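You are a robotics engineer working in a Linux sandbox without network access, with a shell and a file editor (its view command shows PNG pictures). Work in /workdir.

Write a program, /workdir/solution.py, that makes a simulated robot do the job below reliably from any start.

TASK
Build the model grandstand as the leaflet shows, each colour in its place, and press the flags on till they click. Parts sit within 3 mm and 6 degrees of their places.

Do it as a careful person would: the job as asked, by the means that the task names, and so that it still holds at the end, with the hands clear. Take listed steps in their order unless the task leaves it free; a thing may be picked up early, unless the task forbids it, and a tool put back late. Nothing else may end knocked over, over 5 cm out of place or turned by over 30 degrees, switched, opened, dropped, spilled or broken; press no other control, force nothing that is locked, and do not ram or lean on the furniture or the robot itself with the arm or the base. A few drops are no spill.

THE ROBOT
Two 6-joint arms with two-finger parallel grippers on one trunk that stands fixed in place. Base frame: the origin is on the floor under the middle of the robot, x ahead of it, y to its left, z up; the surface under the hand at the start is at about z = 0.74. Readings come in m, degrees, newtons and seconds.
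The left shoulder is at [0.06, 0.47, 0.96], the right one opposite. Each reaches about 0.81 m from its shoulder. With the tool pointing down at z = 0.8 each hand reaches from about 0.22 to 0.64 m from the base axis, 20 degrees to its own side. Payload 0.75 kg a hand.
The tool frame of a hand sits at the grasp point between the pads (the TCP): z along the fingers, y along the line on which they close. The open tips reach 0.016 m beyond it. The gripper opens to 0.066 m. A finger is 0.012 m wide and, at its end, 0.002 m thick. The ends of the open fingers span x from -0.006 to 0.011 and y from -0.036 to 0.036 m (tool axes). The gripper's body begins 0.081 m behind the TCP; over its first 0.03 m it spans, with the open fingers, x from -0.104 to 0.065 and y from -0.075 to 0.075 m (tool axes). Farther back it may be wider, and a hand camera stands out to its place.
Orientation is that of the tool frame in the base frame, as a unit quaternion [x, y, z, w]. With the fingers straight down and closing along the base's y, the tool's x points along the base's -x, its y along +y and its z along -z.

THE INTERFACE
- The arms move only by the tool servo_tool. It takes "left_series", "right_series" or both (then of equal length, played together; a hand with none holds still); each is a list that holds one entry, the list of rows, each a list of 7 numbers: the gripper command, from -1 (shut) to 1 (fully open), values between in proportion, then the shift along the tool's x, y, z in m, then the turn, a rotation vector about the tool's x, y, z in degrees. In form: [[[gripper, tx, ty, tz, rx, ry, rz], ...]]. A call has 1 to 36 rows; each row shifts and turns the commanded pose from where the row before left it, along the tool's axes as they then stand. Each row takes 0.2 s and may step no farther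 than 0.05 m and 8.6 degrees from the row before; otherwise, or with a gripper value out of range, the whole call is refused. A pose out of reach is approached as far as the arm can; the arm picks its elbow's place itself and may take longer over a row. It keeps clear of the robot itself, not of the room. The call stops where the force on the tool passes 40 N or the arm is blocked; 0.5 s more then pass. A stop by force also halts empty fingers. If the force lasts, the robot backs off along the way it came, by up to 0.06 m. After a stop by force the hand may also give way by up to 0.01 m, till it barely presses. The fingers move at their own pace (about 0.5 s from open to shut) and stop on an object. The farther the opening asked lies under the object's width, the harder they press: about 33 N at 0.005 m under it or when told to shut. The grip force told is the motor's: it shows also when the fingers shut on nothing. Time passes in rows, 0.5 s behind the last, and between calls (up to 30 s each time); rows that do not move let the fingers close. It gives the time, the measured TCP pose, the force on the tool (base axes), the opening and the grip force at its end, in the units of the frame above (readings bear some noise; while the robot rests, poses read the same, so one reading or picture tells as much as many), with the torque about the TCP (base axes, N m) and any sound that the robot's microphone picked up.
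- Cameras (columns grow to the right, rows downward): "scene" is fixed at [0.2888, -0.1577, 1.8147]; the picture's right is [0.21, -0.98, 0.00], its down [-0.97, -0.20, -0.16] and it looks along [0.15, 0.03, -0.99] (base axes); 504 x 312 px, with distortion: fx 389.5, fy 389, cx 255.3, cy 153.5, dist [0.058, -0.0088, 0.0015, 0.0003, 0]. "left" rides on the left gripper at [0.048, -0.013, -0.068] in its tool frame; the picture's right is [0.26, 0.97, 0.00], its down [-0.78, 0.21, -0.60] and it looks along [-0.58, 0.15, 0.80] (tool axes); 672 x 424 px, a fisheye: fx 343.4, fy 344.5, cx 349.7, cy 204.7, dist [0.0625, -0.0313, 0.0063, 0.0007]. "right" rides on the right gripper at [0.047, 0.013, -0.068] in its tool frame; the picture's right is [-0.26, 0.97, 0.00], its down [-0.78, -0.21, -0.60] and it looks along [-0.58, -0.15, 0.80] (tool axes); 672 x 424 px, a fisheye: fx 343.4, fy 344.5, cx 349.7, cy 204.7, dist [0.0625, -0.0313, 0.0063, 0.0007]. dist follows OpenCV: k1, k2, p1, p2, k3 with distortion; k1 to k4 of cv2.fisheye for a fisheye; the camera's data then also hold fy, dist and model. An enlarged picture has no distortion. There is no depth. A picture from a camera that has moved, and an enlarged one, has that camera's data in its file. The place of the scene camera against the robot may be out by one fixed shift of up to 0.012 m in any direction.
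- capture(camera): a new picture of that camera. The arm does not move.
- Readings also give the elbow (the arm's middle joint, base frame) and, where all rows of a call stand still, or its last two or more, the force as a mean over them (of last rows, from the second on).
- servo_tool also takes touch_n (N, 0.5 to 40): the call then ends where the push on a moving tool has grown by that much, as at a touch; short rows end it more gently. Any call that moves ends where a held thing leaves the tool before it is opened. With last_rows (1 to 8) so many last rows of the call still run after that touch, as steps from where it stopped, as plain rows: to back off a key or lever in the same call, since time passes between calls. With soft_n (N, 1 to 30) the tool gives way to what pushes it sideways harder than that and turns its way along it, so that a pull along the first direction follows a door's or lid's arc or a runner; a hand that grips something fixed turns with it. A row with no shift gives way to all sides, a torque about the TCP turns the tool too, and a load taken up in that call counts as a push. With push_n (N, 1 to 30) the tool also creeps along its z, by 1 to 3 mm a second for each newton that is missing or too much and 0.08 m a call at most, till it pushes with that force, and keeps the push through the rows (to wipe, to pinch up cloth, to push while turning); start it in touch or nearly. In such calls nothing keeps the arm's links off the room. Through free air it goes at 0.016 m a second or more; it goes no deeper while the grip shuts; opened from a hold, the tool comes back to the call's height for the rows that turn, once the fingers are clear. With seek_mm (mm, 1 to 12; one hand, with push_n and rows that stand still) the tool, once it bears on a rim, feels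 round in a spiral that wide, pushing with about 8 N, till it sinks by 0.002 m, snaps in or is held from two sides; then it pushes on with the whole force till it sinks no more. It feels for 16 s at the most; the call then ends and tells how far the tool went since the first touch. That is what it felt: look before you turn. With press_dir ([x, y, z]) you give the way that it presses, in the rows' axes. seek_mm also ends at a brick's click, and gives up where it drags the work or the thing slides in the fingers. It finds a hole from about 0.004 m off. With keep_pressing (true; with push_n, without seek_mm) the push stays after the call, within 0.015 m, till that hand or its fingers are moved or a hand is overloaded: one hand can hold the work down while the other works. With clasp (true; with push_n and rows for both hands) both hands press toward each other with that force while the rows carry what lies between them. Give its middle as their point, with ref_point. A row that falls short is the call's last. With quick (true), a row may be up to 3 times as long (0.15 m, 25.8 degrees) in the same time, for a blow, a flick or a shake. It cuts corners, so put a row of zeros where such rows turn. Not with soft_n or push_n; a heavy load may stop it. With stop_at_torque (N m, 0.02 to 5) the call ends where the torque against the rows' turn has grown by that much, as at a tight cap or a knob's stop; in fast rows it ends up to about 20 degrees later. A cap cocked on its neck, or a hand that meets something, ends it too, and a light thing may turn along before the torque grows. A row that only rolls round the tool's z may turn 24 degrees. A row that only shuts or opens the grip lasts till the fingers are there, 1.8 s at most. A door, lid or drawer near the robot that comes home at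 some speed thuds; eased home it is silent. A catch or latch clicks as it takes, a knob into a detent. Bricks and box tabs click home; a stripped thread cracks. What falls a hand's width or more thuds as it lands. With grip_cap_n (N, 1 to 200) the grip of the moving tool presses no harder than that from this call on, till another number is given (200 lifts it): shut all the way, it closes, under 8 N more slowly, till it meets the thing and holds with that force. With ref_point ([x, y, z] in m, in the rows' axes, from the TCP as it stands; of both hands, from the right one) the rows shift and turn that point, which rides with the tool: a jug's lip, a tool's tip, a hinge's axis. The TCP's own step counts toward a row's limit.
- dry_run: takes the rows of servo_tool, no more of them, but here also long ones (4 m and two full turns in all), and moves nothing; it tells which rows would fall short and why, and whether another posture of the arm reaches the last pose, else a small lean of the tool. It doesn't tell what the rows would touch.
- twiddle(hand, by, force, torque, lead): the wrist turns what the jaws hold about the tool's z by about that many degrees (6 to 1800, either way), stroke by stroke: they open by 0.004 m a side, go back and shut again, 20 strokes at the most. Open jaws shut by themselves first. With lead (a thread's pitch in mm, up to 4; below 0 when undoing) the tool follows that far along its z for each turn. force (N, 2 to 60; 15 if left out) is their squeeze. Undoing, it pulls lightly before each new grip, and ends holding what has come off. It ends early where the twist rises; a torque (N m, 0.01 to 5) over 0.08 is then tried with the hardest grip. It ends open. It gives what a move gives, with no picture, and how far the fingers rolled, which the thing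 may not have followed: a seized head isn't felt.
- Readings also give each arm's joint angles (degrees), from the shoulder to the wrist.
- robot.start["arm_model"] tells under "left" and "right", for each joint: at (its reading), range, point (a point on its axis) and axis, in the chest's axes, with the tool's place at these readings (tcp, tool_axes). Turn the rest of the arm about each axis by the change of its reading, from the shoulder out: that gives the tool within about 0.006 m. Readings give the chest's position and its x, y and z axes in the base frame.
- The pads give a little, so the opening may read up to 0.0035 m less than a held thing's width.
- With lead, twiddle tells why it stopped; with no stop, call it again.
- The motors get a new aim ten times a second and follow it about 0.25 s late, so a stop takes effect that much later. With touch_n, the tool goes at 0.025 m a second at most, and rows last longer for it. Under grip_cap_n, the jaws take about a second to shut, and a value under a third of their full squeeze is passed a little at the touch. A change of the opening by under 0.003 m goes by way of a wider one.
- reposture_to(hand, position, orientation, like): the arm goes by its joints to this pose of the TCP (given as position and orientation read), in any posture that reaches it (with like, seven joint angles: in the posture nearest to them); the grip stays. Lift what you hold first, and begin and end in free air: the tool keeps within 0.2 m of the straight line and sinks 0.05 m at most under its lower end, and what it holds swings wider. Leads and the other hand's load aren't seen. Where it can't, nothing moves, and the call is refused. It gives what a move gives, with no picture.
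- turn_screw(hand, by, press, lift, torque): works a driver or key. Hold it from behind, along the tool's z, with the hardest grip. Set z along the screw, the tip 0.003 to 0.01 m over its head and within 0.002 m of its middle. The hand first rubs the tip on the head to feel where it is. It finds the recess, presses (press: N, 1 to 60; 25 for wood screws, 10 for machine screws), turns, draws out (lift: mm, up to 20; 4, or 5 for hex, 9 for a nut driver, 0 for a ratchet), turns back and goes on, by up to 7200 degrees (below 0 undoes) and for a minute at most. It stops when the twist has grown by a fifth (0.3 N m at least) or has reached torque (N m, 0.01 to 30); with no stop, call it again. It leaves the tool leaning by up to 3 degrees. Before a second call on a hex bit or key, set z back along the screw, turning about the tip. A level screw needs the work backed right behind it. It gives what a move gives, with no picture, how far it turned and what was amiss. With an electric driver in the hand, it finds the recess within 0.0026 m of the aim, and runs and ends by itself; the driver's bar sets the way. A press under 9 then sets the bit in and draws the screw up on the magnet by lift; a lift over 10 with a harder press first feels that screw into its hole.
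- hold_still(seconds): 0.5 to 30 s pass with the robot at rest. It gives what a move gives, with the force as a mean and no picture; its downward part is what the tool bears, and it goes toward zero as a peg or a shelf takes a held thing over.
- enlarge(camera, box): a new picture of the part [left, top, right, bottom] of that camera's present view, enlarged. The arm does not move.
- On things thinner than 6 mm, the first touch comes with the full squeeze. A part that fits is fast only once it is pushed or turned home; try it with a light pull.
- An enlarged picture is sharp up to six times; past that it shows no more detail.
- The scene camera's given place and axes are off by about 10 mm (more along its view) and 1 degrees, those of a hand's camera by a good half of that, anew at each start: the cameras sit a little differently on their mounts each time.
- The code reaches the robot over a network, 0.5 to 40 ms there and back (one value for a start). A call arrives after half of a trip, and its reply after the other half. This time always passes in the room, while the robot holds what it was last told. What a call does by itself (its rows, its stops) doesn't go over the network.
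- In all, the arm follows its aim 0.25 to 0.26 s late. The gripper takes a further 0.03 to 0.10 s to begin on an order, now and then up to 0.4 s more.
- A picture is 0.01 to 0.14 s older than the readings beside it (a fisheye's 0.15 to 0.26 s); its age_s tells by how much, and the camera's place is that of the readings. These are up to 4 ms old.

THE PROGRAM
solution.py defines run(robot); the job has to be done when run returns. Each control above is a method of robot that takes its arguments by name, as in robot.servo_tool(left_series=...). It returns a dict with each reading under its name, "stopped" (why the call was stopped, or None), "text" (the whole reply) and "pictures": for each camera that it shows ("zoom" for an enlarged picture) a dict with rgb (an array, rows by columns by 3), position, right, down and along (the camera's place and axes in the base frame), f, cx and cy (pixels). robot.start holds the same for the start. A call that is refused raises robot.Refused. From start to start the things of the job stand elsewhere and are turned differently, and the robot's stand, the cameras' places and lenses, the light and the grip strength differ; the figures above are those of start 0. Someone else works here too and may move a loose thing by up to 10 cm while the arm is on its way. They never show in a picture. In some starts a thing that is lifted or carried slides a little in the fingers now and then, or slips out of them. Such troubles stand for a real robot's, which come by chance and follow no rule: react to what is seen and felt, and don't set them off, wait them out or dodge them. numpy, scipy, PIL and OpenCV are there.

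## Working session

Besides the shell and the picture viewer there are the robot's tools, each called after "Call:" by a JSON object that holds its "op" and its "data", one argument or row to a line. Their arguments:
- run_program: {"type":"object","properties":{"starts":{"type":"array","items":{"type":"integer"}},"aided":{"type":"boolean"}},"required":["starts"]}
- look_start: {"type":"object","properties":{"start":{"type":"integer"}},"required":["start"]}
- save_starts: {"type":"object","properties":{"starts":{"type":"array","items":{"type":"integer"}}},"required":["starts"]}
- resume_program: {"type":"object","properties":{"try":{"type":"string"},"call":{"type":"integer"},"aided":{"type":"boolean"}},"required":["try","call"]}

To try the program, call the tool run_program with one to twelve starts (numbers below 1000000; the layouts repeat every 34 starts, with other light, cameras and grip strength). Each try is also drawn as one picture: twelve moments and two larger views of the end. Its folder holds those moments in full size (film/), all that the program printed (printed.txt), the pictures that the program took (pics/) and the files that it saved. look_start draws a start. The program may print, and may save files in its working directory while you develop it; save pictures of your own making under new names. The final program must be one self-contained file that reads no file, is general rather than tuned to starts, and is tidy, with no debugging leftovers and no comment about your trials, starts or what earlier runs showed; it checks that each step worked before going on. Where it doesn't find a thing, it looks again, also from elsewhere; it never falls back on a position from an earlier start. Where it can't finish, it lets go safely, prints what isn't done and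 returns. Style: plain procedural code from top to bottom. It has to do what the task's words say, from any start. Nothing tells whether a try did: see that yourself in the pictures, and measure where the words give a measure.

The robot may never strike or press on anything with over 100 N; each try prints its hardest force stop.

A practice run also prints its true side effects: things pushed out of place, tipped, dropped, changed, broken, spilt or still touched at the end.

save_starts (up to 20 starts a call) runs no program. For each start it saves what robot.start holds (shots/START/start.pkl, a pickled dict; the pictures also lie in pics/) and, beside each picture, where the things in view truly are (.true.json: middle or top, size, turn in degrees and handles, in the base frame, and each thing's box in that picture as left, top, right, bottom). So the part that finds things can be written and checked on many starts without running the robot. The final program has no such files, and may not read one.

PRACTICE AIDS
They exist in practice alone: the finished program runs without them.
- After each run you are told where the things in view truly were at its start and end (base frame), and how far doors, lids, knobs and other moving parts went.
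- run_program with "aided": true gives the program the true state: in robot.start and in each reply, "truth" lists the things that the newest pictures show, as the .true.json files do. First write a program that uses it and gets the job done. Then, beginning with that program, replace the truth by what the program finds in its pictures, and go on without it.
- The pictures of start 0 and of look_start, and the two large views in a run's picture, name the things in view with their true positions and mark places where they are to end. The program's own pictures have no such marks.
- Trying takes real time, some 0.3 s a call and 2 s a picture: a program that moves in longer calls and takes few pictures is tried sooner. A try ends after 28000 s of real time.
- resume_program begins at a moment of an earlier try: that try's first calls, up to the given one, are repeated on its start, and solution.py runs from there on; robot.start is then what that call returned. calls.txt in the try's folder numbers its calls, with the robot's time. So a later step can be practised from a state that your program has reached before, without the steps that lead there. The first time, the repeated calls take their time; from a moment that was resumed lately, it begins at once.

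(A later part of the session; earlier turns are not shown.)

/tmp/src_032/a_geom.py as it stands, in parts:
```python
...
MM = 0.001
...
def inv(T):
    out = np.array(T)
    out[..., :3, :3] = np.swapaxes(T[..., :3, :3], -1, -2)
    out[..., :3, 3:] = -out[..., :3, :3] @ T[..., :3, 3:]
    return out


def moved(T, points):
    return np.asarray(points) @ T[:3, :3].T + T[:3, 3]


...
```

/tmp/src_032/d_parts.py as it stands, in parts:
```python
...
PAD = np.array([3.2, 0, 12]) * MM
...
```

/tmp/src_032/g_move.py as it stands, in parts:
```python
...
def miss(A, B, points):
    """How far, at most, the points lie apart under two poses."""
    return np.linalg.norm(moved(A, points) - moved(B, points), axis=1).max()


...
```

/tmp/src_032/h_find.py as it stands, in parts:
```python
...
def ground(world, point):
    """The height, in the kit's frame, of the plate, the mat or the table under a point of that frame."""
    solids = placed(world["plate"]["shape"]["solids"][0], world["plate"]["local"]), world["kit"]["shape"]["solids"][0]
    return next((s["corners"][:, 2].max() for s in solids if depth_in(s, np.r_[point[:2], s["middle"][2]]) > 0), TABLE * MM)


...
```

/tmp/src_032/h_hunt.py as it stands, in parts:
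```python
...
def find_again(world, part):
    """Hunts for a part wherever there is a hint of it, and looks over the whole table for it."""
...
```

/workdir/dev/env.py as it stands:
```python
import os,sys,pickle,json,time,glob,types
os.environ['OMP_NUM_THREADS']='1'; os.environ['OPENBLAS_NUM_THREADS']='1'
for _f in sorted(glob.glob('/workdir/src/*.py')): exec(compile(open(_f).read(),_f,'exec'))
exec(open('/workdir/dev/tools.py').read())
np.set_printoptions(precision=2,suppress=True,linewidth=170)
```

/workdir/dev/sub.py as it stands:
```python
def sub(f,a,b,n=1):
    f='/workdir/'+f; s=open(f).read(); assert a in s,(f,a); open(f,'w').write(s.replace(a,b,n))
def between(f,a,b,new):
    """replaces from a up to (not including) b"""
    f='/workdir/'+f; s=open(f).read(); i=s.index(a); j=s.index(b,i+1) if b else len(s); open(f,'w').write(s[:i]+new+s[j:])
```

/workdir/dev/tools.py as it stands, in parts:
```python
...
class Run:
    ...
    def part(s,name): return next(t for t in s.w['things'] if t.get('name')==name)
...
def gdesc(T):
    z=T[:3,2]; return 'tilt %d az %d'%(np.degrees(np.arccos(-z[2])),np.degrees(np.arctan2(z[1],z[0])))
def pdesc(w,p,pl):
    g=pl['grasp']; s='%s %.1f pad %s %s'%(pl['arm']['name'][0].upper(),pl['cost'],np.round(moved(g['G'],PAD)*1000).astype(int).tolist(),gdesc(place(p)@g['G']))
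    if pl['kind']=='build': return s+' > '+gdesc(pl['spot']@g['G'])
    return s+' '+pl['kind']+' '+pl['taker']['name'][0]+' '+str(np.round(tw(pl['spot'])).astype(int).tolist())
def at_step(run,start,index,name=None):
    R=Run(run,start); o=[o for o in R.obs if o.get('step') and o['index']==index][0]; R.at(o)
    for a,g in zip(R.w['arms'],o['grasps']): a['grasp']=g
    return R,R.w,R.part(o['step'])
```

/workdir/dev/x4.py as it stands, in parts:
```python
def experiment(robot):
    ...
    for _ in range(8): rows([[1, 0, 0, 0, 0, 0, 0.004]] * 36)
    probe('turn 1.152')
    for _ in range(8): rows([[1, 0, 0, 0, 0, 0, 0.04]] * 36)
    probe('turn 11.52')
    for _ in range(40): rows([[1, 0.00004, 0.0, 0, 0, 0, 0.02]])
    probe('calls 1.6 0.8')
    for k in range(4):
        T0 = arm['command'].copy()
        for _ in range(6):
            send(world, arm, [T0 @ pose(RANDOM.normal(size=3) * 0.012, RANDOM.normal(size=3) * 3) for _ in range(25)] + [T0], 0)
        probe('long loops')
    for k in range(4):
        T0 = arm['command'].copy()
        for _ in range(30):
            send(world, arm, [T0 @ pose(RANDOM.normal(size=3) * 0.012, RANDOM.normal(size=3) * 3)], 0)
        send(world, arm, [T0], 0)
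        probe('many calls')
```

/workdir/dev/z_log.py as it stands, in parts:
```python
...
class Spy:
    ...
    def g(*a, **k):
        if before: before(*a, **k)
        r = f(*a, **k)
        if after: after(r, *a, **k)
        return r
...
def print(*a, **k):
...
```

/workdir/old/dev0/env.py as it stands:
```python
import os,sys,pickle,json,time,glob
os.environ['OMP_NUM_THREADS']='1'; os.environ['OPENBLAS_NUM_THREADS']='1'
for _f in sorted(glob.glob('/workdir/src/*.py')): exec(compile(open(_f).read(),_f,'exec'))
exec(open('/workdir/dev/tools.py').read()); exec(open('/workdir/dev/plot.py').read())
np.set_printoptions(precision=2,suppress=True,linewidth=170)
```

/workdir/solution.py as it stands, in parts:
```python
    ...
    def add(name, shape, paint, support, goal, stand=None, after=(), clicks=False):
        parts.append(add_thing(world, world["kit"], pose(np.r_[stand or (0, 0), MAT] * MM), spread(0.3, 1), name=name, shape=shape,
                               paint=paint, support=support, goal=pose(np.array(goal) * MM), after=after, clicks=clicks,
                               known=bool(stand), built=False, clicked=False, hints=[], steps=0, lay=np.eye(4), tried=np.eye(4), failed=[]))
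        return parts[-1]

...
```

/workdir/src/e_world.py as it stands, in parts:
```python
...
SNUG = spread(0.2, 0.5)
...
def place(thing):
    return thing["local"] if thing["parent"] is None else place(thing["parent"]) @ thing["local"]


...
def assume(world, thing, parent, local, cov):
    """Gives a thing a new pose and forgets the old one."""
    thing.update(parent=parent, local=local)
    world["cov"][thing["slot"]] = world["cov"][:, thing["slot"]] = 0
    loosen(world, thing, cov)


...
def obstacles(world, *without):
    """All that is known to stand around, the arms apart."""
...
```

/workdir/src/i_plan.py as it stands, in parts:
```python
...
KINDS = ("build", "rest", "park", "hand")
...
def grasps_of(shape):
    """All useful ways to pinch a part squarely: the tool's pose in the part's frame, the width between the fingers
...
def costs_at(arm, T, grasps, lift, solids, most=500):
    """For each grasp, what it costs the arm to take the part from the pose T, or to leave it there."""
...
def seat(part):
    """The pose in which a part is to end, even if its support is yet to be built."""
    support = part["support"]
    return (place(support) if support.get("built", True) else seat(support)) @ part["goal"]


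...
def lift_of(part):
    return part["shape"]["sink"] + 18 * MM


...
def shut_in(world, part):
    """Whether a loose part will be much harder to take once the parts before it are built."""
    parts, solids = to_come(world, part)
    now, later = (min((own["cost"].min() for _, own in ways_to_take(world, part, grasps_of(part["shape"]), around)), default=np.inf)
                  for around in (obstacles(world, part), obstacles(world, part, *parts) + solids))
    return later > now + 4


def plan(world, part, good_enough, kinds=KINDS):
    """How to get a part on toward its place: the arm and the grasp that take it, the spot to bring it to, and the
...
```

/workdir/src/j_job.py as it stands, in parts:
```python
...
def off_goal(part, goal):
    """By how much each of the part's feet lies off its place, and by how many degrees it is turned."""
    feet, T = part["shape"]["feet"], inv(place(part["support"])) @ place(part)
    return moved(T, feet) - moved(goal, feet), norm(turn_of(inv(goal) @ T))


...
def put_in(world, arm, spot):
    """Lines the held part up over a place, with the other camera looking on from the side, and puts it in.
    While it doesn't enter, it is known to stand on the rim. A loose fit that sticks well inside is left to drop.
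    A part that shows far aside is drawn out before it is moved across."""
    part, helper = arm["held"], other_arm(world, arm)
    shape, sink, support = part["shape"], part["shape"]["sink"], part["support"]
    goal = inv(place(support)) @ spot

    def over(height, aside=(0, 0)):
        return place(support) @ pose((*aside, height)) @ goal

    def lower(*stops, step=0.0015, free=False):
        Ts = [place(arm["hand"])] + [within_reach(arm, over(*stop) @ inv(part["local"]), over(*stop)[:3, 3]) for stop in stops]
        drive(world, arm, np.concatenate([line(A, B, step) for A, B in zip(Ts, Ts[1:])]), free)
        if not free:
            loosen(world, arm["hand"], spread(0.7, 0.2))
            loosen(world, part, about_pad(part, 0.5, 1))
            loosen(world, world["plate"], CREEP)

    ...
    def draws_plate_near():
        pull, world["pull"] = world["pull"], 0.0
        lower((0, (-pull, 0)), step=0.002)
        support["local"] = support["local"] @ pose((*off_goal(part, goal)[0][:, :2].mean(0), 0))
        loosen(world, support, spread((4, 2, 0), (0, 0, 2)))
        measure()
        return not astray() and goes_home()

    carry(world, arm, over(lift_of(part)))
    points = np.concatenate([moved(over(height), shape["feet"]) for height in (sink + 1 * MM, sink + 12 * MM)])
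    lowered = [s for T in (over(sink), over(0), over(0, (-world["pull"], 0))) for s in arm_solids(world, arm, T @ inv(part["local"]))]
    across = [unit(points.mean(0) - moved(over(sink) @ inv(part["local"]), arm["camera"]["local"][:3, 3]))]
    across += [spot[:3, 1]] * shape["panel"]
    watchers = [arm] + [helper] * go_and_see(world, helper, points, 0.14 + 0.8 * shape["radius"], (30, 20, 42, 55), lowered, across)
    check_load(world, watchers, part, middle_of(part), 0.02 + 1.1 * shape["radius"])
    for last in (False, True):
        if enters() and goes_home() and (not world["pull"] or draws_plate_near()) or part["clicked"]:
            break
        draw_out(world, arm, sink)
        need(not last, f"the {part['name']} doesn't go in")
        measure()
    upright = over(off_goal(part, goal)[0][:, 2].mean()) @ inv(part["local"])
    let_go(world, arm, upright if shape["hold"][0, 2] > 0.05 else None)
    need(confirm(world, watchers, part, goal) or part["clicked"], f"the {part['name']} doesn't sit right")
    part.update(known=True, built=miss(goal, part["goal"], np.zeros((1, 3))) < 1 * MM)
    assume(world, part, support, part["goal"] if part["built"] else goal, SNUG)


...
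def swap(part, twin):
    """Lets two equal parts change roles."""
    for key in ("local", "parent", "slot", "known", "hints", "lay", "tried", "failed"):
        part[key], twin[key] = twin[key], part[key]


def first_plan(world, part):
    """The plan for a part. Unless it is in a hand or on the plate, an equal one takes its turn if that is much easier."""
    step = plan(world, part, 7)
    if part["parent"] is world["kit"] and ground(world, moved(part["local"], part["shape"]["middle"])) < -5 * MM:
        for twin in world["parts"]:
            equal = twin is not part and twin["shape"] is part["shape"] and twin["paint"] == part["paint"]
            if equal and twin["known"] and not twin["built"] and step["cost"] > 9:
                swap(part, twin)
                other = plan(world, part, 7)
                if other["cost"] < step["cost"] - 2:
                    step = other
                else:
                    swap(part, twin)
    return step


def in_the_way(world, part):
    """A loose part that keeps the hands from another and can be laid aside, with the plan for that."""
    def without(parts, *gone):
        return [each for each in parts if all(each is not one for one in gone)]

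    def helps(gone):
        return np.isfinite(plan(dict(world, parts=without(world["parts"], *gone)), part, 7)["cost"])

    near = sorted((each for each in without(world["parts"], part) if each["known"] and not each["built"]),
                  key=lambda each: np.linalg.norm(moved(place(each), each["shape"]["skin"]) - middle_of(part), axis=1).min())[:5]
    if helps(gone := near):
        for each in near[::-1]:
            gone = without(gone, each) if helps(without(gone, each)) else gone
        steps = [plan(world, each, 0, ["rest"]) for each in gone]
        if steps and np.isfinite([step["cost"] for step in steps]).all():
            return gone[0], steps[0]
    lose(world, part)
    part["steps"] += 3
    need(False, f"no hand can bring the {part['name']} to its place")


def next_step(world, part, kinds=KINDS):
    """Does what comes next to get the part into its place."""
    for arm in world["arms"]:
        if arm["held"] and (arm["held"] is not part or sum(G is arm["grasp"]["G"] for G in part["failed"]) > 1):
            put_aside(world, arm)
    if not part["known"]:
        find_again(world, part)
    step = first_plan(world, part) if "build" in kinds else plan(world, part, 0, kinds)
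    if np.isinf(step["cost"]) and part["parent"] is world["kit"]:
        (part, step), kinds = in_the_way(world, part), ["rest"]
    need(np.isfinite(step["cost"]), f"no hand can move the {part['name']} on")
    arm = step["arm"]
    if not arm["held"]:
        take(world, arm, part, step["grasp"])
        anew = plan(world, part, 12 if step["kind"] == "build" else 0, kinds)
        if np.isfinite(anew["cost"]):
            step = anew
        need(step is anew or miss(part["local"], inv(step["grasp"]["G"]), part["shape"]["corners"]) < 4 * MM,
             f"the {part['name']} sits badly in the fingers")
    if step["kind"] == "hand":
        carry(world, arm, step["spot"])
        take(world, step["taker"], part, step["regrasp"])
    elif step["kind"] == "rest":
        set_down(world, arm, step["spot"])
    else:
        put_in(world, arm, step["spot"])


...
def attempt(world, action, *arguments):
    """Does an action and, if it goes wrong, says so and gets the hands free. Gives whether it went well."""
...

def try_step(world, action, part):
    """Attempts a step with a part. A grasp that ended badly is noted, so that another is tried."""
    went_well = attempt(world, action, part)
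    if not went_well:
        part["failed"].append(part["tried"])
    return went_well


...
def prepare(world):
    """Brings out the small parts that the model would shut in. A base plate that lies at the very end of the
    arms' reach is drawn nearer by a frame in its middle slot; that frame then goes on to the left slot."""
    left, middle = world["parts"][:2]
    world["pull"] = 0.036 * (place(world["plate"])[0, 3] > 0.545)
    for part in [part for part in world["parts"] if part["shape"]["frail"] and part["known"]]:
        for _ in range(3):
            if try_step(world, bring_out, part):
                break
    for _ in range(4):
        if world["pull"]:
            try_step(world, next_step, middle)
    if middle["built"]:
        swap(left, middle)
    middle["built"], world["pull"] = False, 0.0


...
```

```bash
cd /workdir; python - <<'E'
exec(open('/workdir/dev/sub.py').read())
between('src/j_job.py','def first_plan','def in_the_way','''def first_plan(world, part, kinds):
    """The plan for a part. Unless it is in a hand or on the plate, an equal one takes its turn if that is much easier."""
    if not part["known"]:
        find_again(world, part)
    step = plan(world, part, 7, kinds)
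    if "build" in kinds and part["parent"] is world["kit"] and ground(world, moved(part["local"], part["shape"]["middle"])) < -5 * MM:
        for twin in world["parts"]:
            equal = twin is not part and twin["shape"] is part["shape"] and twin["paint"] == part["paint"]
            if equal and twin["known"] and not twin["built"] and step["cost"] > 9:
                swap(part, twin)
                other = plan(world, part, 7, kinds)
                if other["cost"] < step["cost"] - 2:
                    step = other
                else:
                    swap(part, twin)
    return step


''')
sub('src/j_job.py','''    if not part["known"]:
        find_again(world, part)
    step = first_plan(world, part) if "build" in kinds else plan(world, part, 0, kinds)
''','''    step = first_plan(world, part, kinds)
''')
sub('src/j_job.py','''def try_step(world, action, part):''','''def try_step(world, action, part, *arguments):''')
sub('src/j_job.py','''attempt(world, action, part)
''','''attempt(world, action, part, *arguments)
''')
sub('src/j_job.py','''try_step(world, next_step, middle)''','''try_step(world, next_step, middle, ["build", "rest", "hand"])''')
E
python - <<'E'
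exec(open('/workdir/dev/env.py').read())
R,w,p=at_step(32,24,46); w['pull']=0.036
m=w['parts'][1]; print(pdesc(w,m,first_plan(w,m,["build","rest","hand"])), m['local'][:3,3])
for p in w['parts']:
    if p['shape']['frail'] and shut_in(w,p):
        pl=first_plan(w,p,['rest']); print(p['name'],pdesc(w,p,pl),((inv(place(w['kit']))@pl['spot'])[:3,3]/MM).round())
E
python dev/resume.py 32 24 46 2 330 "prepare(world)" && ./mk.sh dev dev/x_resume.py
```

```text
R inf pad [-34, 0, 17] tilt 0 az 169 > tilt 0 az 169 [ 0.07 -0.23 -0.02]
left flag R 8.3 pad [0, 0, 9] tilt 14 az 131 rest l [395, 24, 746, 0, 0, 89] [-170.   52.  -18.]
2723 solution.py
```

```bash
cd /workdir; cat > /tmp/t.py <<'E'
exec(open('/workdir/dev/env.py').read())
R,w,p=at_step(32,24,46); w['pull']=0.036
for k in range(3):
    p=w['parts'][k]; g=grasps_of(p['shape']); sol=obstacles(w,p)
    for arm in w['arms']:
        take_=costs_at(arm,place(p),g,lift_of(p),sol,5000)
        for j in range(3):
            put=costs_at(arm,seat(w['parts'][j]),g,lift_of(p),sol,5000)
            tot=take_+put+g['cost']; i=tot.argmin()
            print(k,arm['name'],j,np.isfinite(take_).sum(),np.isfinite(put).sum(),np.isfinite(tot).sum(),'%.1f'%tot.min(),(moved(g['G'][i],PAD)/MM).round(),gdesc(place(p)@g['G'][i]) if np.isfinite(tot[i]) else '')
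E
python /tmp/t.py; grep "PLAN\|TROUBLE\|STEP" runs/032_start24/log.txt | head -30 | cut -c1-170
```

```text
0 left 0 0 458 0 inf [-34.   0.  17.] 
0 left 1 0 0 0 inf [-34.   0.  17.] 
0 left 2 0 0 0 inf [-34.   0.  17.] 
0 right 0 66 0 0 inf [-34.   0.  17.] 
0 right 1 66 231 0 inf [-34.   0.  17.] 
0 right 2 66 494 65 2.6 [-5.  0. 40.] tilt 14 az 0
1 left 0 0 458 0 inf [-34.   0.  17.] 
1 left 1 0 0 0 inf [-34.   0.  17.] 
1 left 2 0 0 0 inf [-34.   0.  17.] 
1 right 0 164 0 0 inf [-34.   0.  17.] 
1 right 1 164 231 0 inf [-34.   0.  17.] 
1 right 2 164 494 113 2.1 [ 0.  0. 40.] tilt 14 az 0
2 left 0 0 458 0 inf [-34.   0.  17.] 
2 left 1 0 0 0 inf [-34.   0.  17.] 
2 left 2 0 0 0 inf [-34.   0.  17.] 
2 right 0 30 0 0 inf [-34.   0.  17.] 
2 right 1 30 231 0 inf [-34.   0.  17.] 
2 right 2 30 494 14 3.7 [18.  0. 57.] tilt 29 az 0
  46   82.1 STEP left frame
  46   82.1 PLAN left frame right inf pad [34.5  0.  17. ] w 6.0 tilt 29 az 0 build  
  46   82.1 PLAN left frame right inf pad [-34.5   0.   17. ] w 6.0 tilt 0 az 169 build  
  46   82.1 PLAN left frame right inf pad [-13.   0.  25.] w 6.0 tilt 0 az 169 build  
  46   82.1 PLAN left frame right inf pad [-34.5   0.   17. ] w 6.0 tilt 44 az 0 build  
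  46   82.1 TROUBLE no hand can bring the left frame to its place
  46   82.1 STEP left frame
  55  119.6 PLAN left frame right inf pad [34.5  0.  17. ] w 6.0 tilt 30 az 0 build  
  55  119.6 PLAN left frame right inf pad [-34.5   0.   17. ] w 6.0 tilt 0 az 169 build  
  55  119.6 PLAN left frame right inf pad [-13.   0.  25.] w 6.0 tilt 0 az 169 build  
  55  119.6 PLAN left frame right 16.1 pad [-34.5   0.   23.5] w 6.0 tilt 45 az 0 hand [320.   0. 896.   0.   0.  90.] 
  55  119.6 PLAN left frame right 16.1 pad [-34.5   0.   23.5] w 6.0 tilt 45 az 0 hand [320.   0. 896.   0.   0.  90.] 
  55  119.6 PLAN left frame right inf pad [-34.5   0.   17. ] w 6.0 tilt 45 az 0 build  
  55  119.6 PLAN left frame right 16.1 pad [-34.5   0.   23.5] w 6.0 tilt 45 az 0 hand [320.   0. 896.   0.   0.  90.] 
  55  119.6 PLAN left frame right inf pad [34.5  0.  17. ] w 6.0 tilt 30 az 0 build  
  55  119.6 PLAN left frame right 16.1 pad [-34.5   0.   23.5] w 6.0 tilt 45 az 0 hand [320.   0. 896.   0.   0.  90.] 
  55  119.6 PLAN wall NONE
  55  119.6 PLAN green board NONE
  55  119.6 TROUBLE no hand can bring the left frame to its place
  55  119.6 STEP middle frame
  55  119.6 PLAN middle frame right 6.2 pad [ 0.   0.  40.5] w 6.0 tilt 14 az 0 park [ 562. -111.  752.    0.    0.   -1.] 
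  68  164.4 PLAN middle frame right 5.0 pad [ 0.82 -0.06 38.98] w 6.0 tilt 15 az 0 park [ 562. -111.  752.    0.    0.   -1.] 
  90  194.1 STEP middle frame
  90  194.1 PLAN middle frame right 2.6 pad [-8.5  0.  37. ] w 6.0 tilt 29 az 0 build  
  99  211.1 PLAN middle frame right 1.7 pad [-8.54 -0.04 38.39] w 6.0 tilt 29 az 0 build  
 122  240.7 STEP right frame
 122  240.7 PLAN right frame right 3.7 pad [17.5  0.  57.5] w 6.0 tilt 29 az 0 build  
 133  260.7 PLAN right frame right 0.4 pad [16.61 -0.05 57.96] w 6.0 tilt 29 az 0 build  
 152  283.8 STEP wall
 152  283.8 PLAN wall right inf pad [  0.   -64.67  95.5 ] w 4.0 tilt 45 az -90 build  
```

```bash
cd /workdir; python - <<'E'
exec(open('/workdir/dev/sub.py').read())
sub('src/j_job.py','''    for _ in range(4):
        if world["pull"]:
            try_step(world, next_step, middle, ["build", "rest", "hand"])''','''    for _ in range(6):
        if world["pull"]:
            try_step(world, next_step, middle)''')
sub('src/j_job.py','''def try_step(world, action, part, *arguments):''','''def try_step(world, action, part):''')
sub('src/j_job.py','''attempt(world, action, part, *arguments)
''','''attempt(world, action, part)
''')
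sub('src/j_job.py','''    goal = inv(place(support)) @ spot

''','''    goal = inv(place(support)) @ spot
    for_good = miss(goal, part["goal"], np.zeros((1, 3))) < 1 * MM

''')
sub('src/j_job.py','''(not world["pull"] or draws_plate_near())''','''(not (for_good and world["pull"]) or draws_plate_near())''')
sub('src/j_job.py','''    part.update(known=True, built=miss(goal, part["goal"], np.zeros((1, 3))) < 1 * MM)
    assume(world, part, support, part["goal"] if part["built"] else goal, SNUG)''','''    part.update(known=True, built=for_good)
    assume(world, part, support, part["goal"] if for_good else goal, SNUG)''')
E
python - <<'E'
exec(open('/workdir/dev/env.py').read())
R,w,p=at_step(32,24,46); w['pull']=0.036
m=w['parts'][1]; print(pdesc(w,m,first_plan(w,m,KINDS)), m['local'][:3,3])
E
python dev/resume.py 32 24 46 2 330 "prepare(world)" && ./mk.sh dev dev/x_resume.py
```

```text
R 6.2 pad [0, 0, 40] tilt 14 az 0 park r [562, -111, 752, 0, 0, -1] [ 0.07 -0.23 -0.02]
2724 solution.py
```

Call:
{"op": "resume_program", "data": {
  "try": "032_start24",
  "call": 46
}}

```text
start 24: the program ran to its end; ended at 423 s after 220 calls; force stops 0; side effects: none; picture: runs/033_start24/film.png
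truly, at the start (base frame, m): stepped frame middle [0.645, -0.205, 0.78], turned -90.0 degrees; stepped frame middle [0.645, -0.257, 0.78], turned -90.0 degrees; stepped frame middle [0.645, -0.309, 0.78], turned -90.0 degrees; seat row middle [0.464, 0.279, 0.755], turned -90.0 degrees; spectator figure middle [0.505, -0.561, 0.754], turned -78.0 degrees; seat row middle [0.412, 0.255, 0.755], turned -90.0 degrees; spectator figure middle [0.419, -0.291, 0.76], turned 39.0 degrees; seat row middle [0.52, 0.255, 0.755], turned -90.0 degrees; spectator figure middle [0.356, -0.033, 0.754], turned -148.0 degrees; wall panel middle [0.55, -0.315, 0.796], turned -90.0 degrees; advert board middle [0.488, -0.38, 0.762], turned -90.0 degrees; advert board middle [0.488, -0.245, 0.762], turned -90.0 degrees; roof post middle [0.615, -0.37, 0.806], turned -90.0 degrees; roof post middle [0.615, -0.422, 0.806], turned -90.0 degrees; roof post middle [0.67, -0.37, 0.806], turned -90.0 degrees; roof post middle [0.67, -0.422, 0.806], turned -90.0 degrees
truly, at the end (base frame, m): stepped frame middle [0.545, -0.031, 0.786], turned -90.0 degrees; stepped frame middle [0.545, 0.049, 0.786], turned -90.0 degrees; stepped frame middle [0.544, -0.111, 0.786], turned -90.0 degrees; seat row middle [0.464, 0.279, 0.755], turned -90.0 degrees; seat row middle [0.412, 0.255, 0.755], turned -90.0 degrees; spectator figure middle [0.419, -0.291, 0.76], turned 39.0 degrees; seat row middle [0.52, 0.255, 0.755], turned -90.0 degrees; spectator figure middle [0.356, -0.033, 0.754], turned -148.0 degrees; wall panel middle [0.55, -0.315, 0.796], turned -90.0 degrees; advert board middle [0.488, -0.38, 0.762], turned -90.0 degrees; advert board middle [0.488, -0.245, 0.762], turned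 -90.0 degrees; roof post middle [0.615, -0.37, 0.806], turned -90.0 degrees; roof post middle [0.615, -0.422, 0.806], turned -90.0 degrees; roof post middle [0.67, -0.37, 0.806], turned -90.0 degrees; roof post middle [0.67, -0.422, 0.806], turned -90.0 degrees; grandstand roof middle [0.619, 0.321, 0.759], turned -86.0 degrees
```

```bash
cd /workdir; grep -v "  fit " runs/033_start24/log.txt | grep -n "PLAN\|TROUBLE\|STEP\|CONTACT\| off \|NOT" | sed -n '1,200p' | cut -c1-150 | awk '/STEP middle/{c++} c>=2' | head -70
```

```text
56: 108  193.4 STEP middle frame
57: 108  193.4 PLAN middle frame right 1.6 pad [-5.  0. 37.] w 6.0 tilt 44 az 0 build  
65: 117  212.4    drive r 6 CONTACT miss [0.71 0.43 0.37] 0.21 F [ 5.8  6.2 -7.3] w 5.0
66: 118  212.4 PLAN middle frame right 1.1 pad [-5.02 -0.02 37.82] w 6.0 tilt 44 az 0 build  
72: 126  225.0    off middle frame [-1.11  0.35 15.88  0.07 -0.1   0.23]
73: 127  227.8    drive r 7 CONTACT miss [0.54 0.8  2.6 ] 0.22 F [-11.9 -13.4   5.7] w 5.0
74: 129  227.8    off middle frame [ 0.42  0.18 10.21 -0.5  -0.03 -0.15]
75: 129  227.8    off middle frame [ 0.42  0.18 10.21 -0.5  -0.03 -0.15]
76: 130  230.4    drive r 6 CONTACT miss [0.17 0.19 0.36] 0.21 F [-2.8 -2.9  3.1] w 4.7
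77: 132  230.4    off middle frame [-0.06  0.13  6.96  0.05 -0.07  0.35]
78: 132  230.4    off middle frame [-0.06  0.13  6.96  0.05 -0.07  0.35]
79: 132  230.4    off middle frame [-0.06  0.13  6.96  0.05 -0.07  0.35]
80: 133  232.8    drive r 5 CONTACT miss [-0.1  -0.28  2.1 ] 0.31 F [ -9.4 -11.5   4.5] w 4.7
81: 135  232.8    off middle frame [ 0.02 -0.24  0.03 -0.21  0.06  0.14]
82: 135  232.8    off middle frame [ 0.02 -0.24  0.03 -0.21  0.06  0.14]
83: 136  238.0    drive r 19 CONTACT miss [ 8.93 -6.34  3.1 ] 0.70 F [11.5 11.1 -5.8] w 4.7
84: 136  238.0    off middle frame [-26.66  -6.33   3.19   0.06  -0.42  -0.56]
85: 138  238.0    off middle frame [-0.25 -0.38  2.82  0.23 -0.53 -0.01]
86: 138  238.0    off middle frame [-0.25 -0.38  2.82  0.23 -0.53 -0.01]
87: 138  238.0    off middle frame [-0.25 -0.38  2.82  0.23 -0.53 -0.01]
88: 139  240.0    drive r 3 CONTACT miss [-0.74 -0.96  2.29] 0.34 F [-6.1 -8.1  4.5] w 4.7
89: 141  240.0    off middle frame [-0.25 -0.45  0.81 -0.01 -0.28 -0.04]
90: 141  240.0    off middle frame [-0.25 -0.45  0.81 -0.01 -0.28 -0.04]
91: 142  242.1    drive r 3 CONTACT miss [0.46 0.56 4.06] 0.42 F [-10.4 -12.2   7.7] w 5.0
92: 144  242.1    off middle frame [ 0.38  0.21 -0.03 -0.58 -0.01 -0.08]
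93: 144  242.1    off middle frame [ 0.38  0.21 -0.03 -0.58 -0.01 -0.08]
94: 144  242.1    off middle frame [ 0.38  0.21 -0.03 -0.58 -0.01 -0.08]
95: 145  243.6    drive r 1 CONTACT miss [-0.17 -0.18  0.13] 0.16 F [ 7.4 11.7 -3.2] w 4.7
98: 149  246.8    off middle frame [ 0.32  0.26 -0.    0.09 -0.04  0.09]
99: 149  246.8 STEP left frame
100: 149  246.8 PLAN left frame right 16.2 pad [-34.5   0.   25. ] w 6.0 tilt 44 az -1 hand [320.   0. 896.   0.   0.  90.] 
107: 157  263.4    drive r 6 CONTACT miss [-0.72 -0.05 -2.28] 0.22 F [ 6.4  9.1 -7. ] w 5.0
108: 158  263.4 PLAN left frame right 12.8 pad [-34.54   0.07  25.78] w 6.0 tilt 44 az -1 hand [320.   0. 896.   0.   0.  90.] 
117: 169  285.1    drive r 1 CONTACT miss [-0.06  0.02  0.14] 0.22 F [-1.3 -0.4 -1.4] w 5.0
121: 173  292.8 STEP left frame
122: 173  292.8 PLAN left frame left 1.2 pad [25.93  0.68 58.55] w 26.0 tilt 60 az 0 build  
128: 183  312.9    off left frame [-1.24  0.66 13.85  0.49 -0.11 -0.34]
130: 185  317.0    drive l 6 CONTACT miss [ 0.45 -0.63  3.13] 0.26 F [-14.9   7.8   5.4] w 24.8
131: 187  317.0    off left frame [ 0.8  -0.47 10.78  0.02 -0.25  0.15]
132: 187  317.0    off left frame [ 0.8  -0.47 10.78  0.02 -0.25  0.15]
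134: 188  319.5    drive l 6 CONTACT miss [0.2  0.88 0.37] 0.38 F [-14.3   7.5   4.5] w 24.8
135: 190  319.5    off left frame [ 0.27  0.09  6.75 -0.54 -0.1   0.31]
136: 190  319.5    off left frame [ 0.27  0.09  6.75 -0.54 -0.1   0.31]
137: 190  319.5    off left frame [ 0.27  0.09  6.75 -0.54 -0.1   0.31]
138: 191  321.9    drive l 5 CONTACT miss [ 0.09 -0.42  2.11] 0.29 F [-10.5   5.2   5.1] w 24.8
139: 193  321.9    off left frame [ 0.1  -0.2  -0.   -0.19  0.01  0.31]
140: 193  321.9    off left frame [ 0.1  -0.2  -0.   -0.19  0.01  0.31]
141: 193  321.9    off left frame [ 0.1  -0.2  -0.   -0.19  0.01  0.31]
142: 194  323.5    drive l 1 CONTACT miss [ 0.12 -0.32  0.43] 0.27 F [-1.9  2.  -0.1] w 24.8
145: 198  326.4    off left frame [ 0.14 -0.12  0.02  0.    0.01  0.02]
146: 198  326.4 STEP middle frame
147: 198  326.4 PLAN middle frame right 4.3 pad [21.  0. 50.] w 6.0 tilt 29 az 0 build  
154: 207  344.9    drive r 6 CONTACT miss [-1.6  -1.51 -3.43] 0.50 F [ 3.7  1.3 -6.4] w 5.0
155: 208  344.9 PLAN middle frame right 1.3 pad [20.25 -0.05 50.77] w 6.0 tilt 29 az 0 build  
161: 217  357.9    off middle frame [-0.89 -1.6  14.55 -0.19 -0.17 -0.47]
163: 219  362.0    drive r 6 CONTACT miss [-0.36 -0.13 -1.19] 0.32 F [-2.4 -2.9  3.2] w 5.0
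164: 221  362.0    off middle frame [-0.3  -0.49  5.98 -0.09  0.12  0.07]
165: 221  362.0    off middle frame [-0.3  -0.49  5.98 -0.09  0.12  0.07]
166: 221  362.0    off middle frame [-0.3  -0.49  5.98 -0.09  0.12  0.07]
167: 222  364.2    drive r 4 CONTACT miss [0.58 0.45 1.74] 0.35 F [-1.6 -1.9  5.8] w 5.0
168: 224  364.2    off middle frame [ 0.32  0.16 -0.06 -0.2  -0.    0.17]
169: 224  364.2    off middle frame [ 0.32  0.16 -0.06 -0.2  -0.    0.17]
170: 224  364.2    off middle frame [ 0.32  0.16 -0.06 -0.2  -0.    0.17]
171: 225  365.8    drive r 1 CONTACT miss [0.02 0.2  0.11] 0.12 F [ 1.   0.9 -1. ] w 5.0
174: 229  368.9    off middle frame [ 0.28  0.24  0.08  0.07 -0.02  0.12]
175: 229  368.9 STEP right frame
176: 229  368.9 PLAN right frame right 3.5 pad [17.5  0.  57.5] w 6.0 tilt 14 az 0 build  
187: 241  389.7    drive r 6 CONTACT miss [-0.23  1.1   0.79] 0.41 F [ 4.6  1.5 -6.3] w 4.7
188: 242  389.7 PLAN right frame right 0.5 pad [16.54 -0.06 54.95] w 6.0 tilt 14 az 1 build  
194: 250  404.6    off right frame [-0.3  -0.2  15.6  -0.25  0.22  0.22]
```

View /workdir/runs/033_start24/film.png

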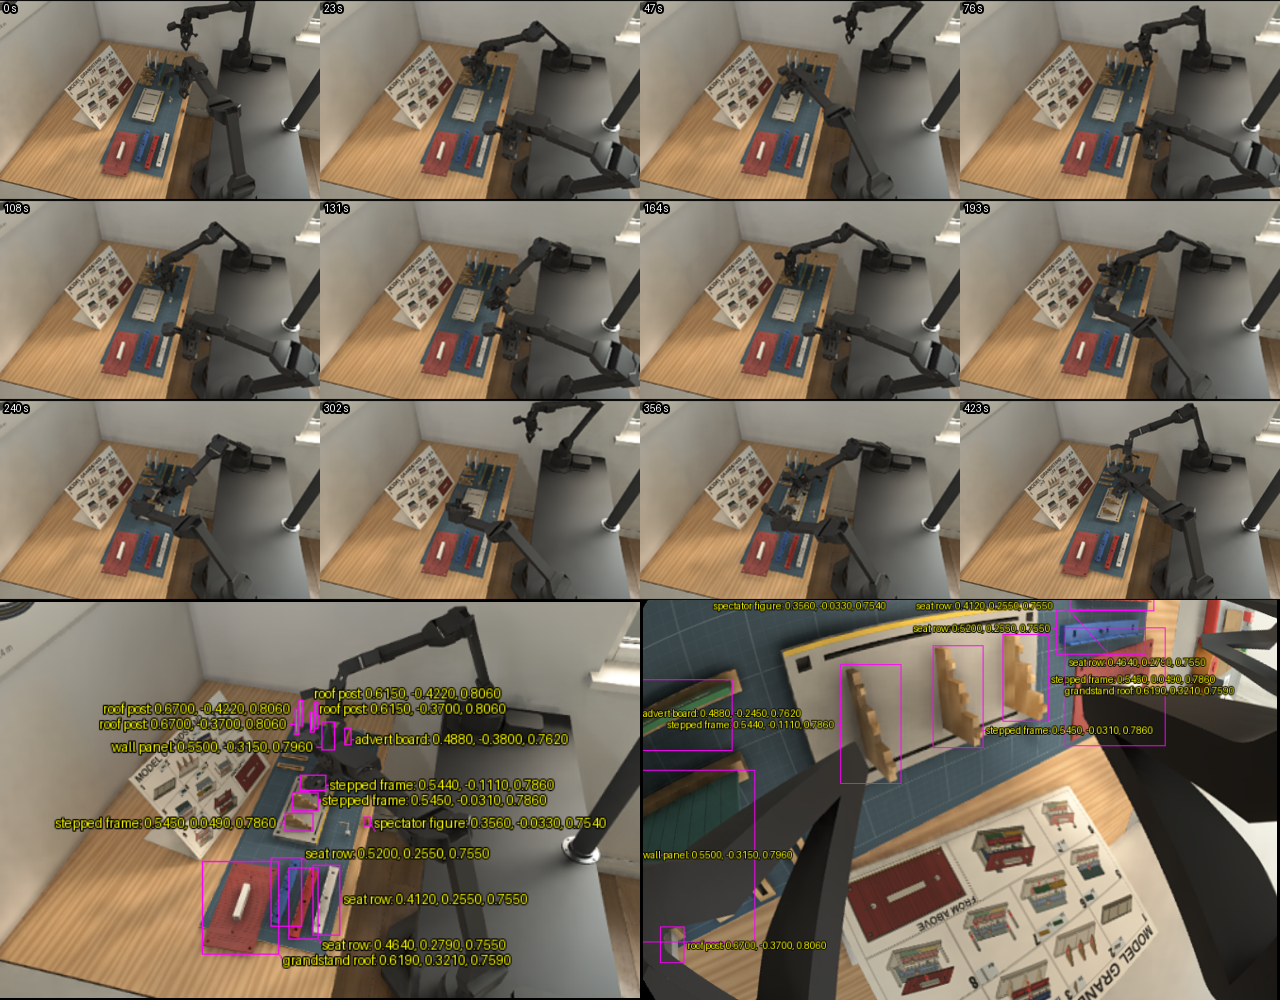

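```bash
cd /workdir; python - <<'E'
exec(open('/workdir/dev/sub.py').read())
sub('src/j_job.py','''        pull, world["pull"] = world["pull"], 0.0
        lower((0, (-pull, 0)), step=0.002)
''','''        aim, world["pull"] = np.array([-world["pull"], 0]), 0.0
        lower((0, aim), step=0.002)
        lower((0, 2 * aim - off_goal(part, goal)[0][:, :2].mean(0)), step=0.002)
''')
E
sed -n '/^def put_in/,/^def review/p' src/j_job.py | sed -n '55,95p'; ./mk.sh dev; python - <<'E'
import re,builtins,ast
src=open('/workdir/solution.py').read()
tree=ast.parse(src)
defined=set(dir(builtins))
for n in ast.walk(tree):
    if isinstance(n,(ast.FunctionDef,ast.ClassDef)): defined.add(n.name)
    if isinstance(n,ast.Name) and isinstance(n.ctx,ast.Store): defined.add(n.id)
    if isinstance(n,ast.arg): defined.add(n.arg)
    if isinstance(n,(ast.Import,ast.ImportFrom)): defined|={(a.asname or a.name).split('.')[0] for a in n.names}
    if isinstance(n,ast.ExceptHandler) and n.name: defined.add(n.name)
print({n.id for n in ast.walk(tree) if isinstance(n,ast.Name)}-defined)
E
```

```text
                return False
            if part["clicked"] if part["clicks"] else height < 0.8 * MM or before - 0.5 * MM < height < sink / 2:
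                return True
        return height < sink / 2

    def draws_plate_near():
        aim, world["pull"] = np.array([-world["pull"], 0]), 0.0
        lower((0, aim), step=0.002)
        lower((0, 2 * aim - off_goal(part, goal)[0][:, :2].mean(0)), step=0.002)
        support["local"] = support["local"] @ pose((*off_goal(part, goal)[0][:, :2].mean(0), 0))
        loosen(world, support, spread((4, 2, 0), (0, 0, 2)))
        measure()
        return not astray() and goes_home()

    carry(world, arm, over(lift_of(part)))
    points = np.concatenate([moved(over(height), shape["feet"]) for height in (sink + 1 * MM, sink + 12 * MM)])
    lowered = [s for T in (over(sink), over(0), over(0, (-world["pull"], 0))) for s in arm_solids(world, arm, T @ inv(part["local"]))]
    across = [unit(points.mean(0) - moved(over(sink) @ inv(part["local"]), arm["camera"]["local"][:3, 3]))]
    across += [spot[:3, 1]] * shape["panel"]
    watchers = [arm] + [helper] * go_and_see(world, helper, points, 0.14 + 0.8 * shape["radius"], (30, 20, 42, 55), lowered, across)
    check_load(world, watchers, part, middle_of(part), 0.02 + 1.1 * shape["radius"])
    for last in (False, True):
        if enters() and goes_home() and (not (for_good and world["pull"]) or draws_plate_near()) or part["clicked"]:
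            break
        draw_out(world, arm, sink)
        need(not last, f"the {part['name']} doesn't go in")
        measure()
    upright = over(off_goal(part, goal)[0][:, 2].mean()) @ inv(part["local"])
    let_go(world, arm, upright if shape["hold"][0, 2] > 0.05 else None)
    need(confirm(world, watchers, part, goal) or part["clicked"], f"the {part['name']} doesn't sit right")
    part.update(known=True, built=for_good)
    assume(world, part, support, part["goal"] if for_good else goal, SNUG)


def review(world):
2710 solution.py
set()
```

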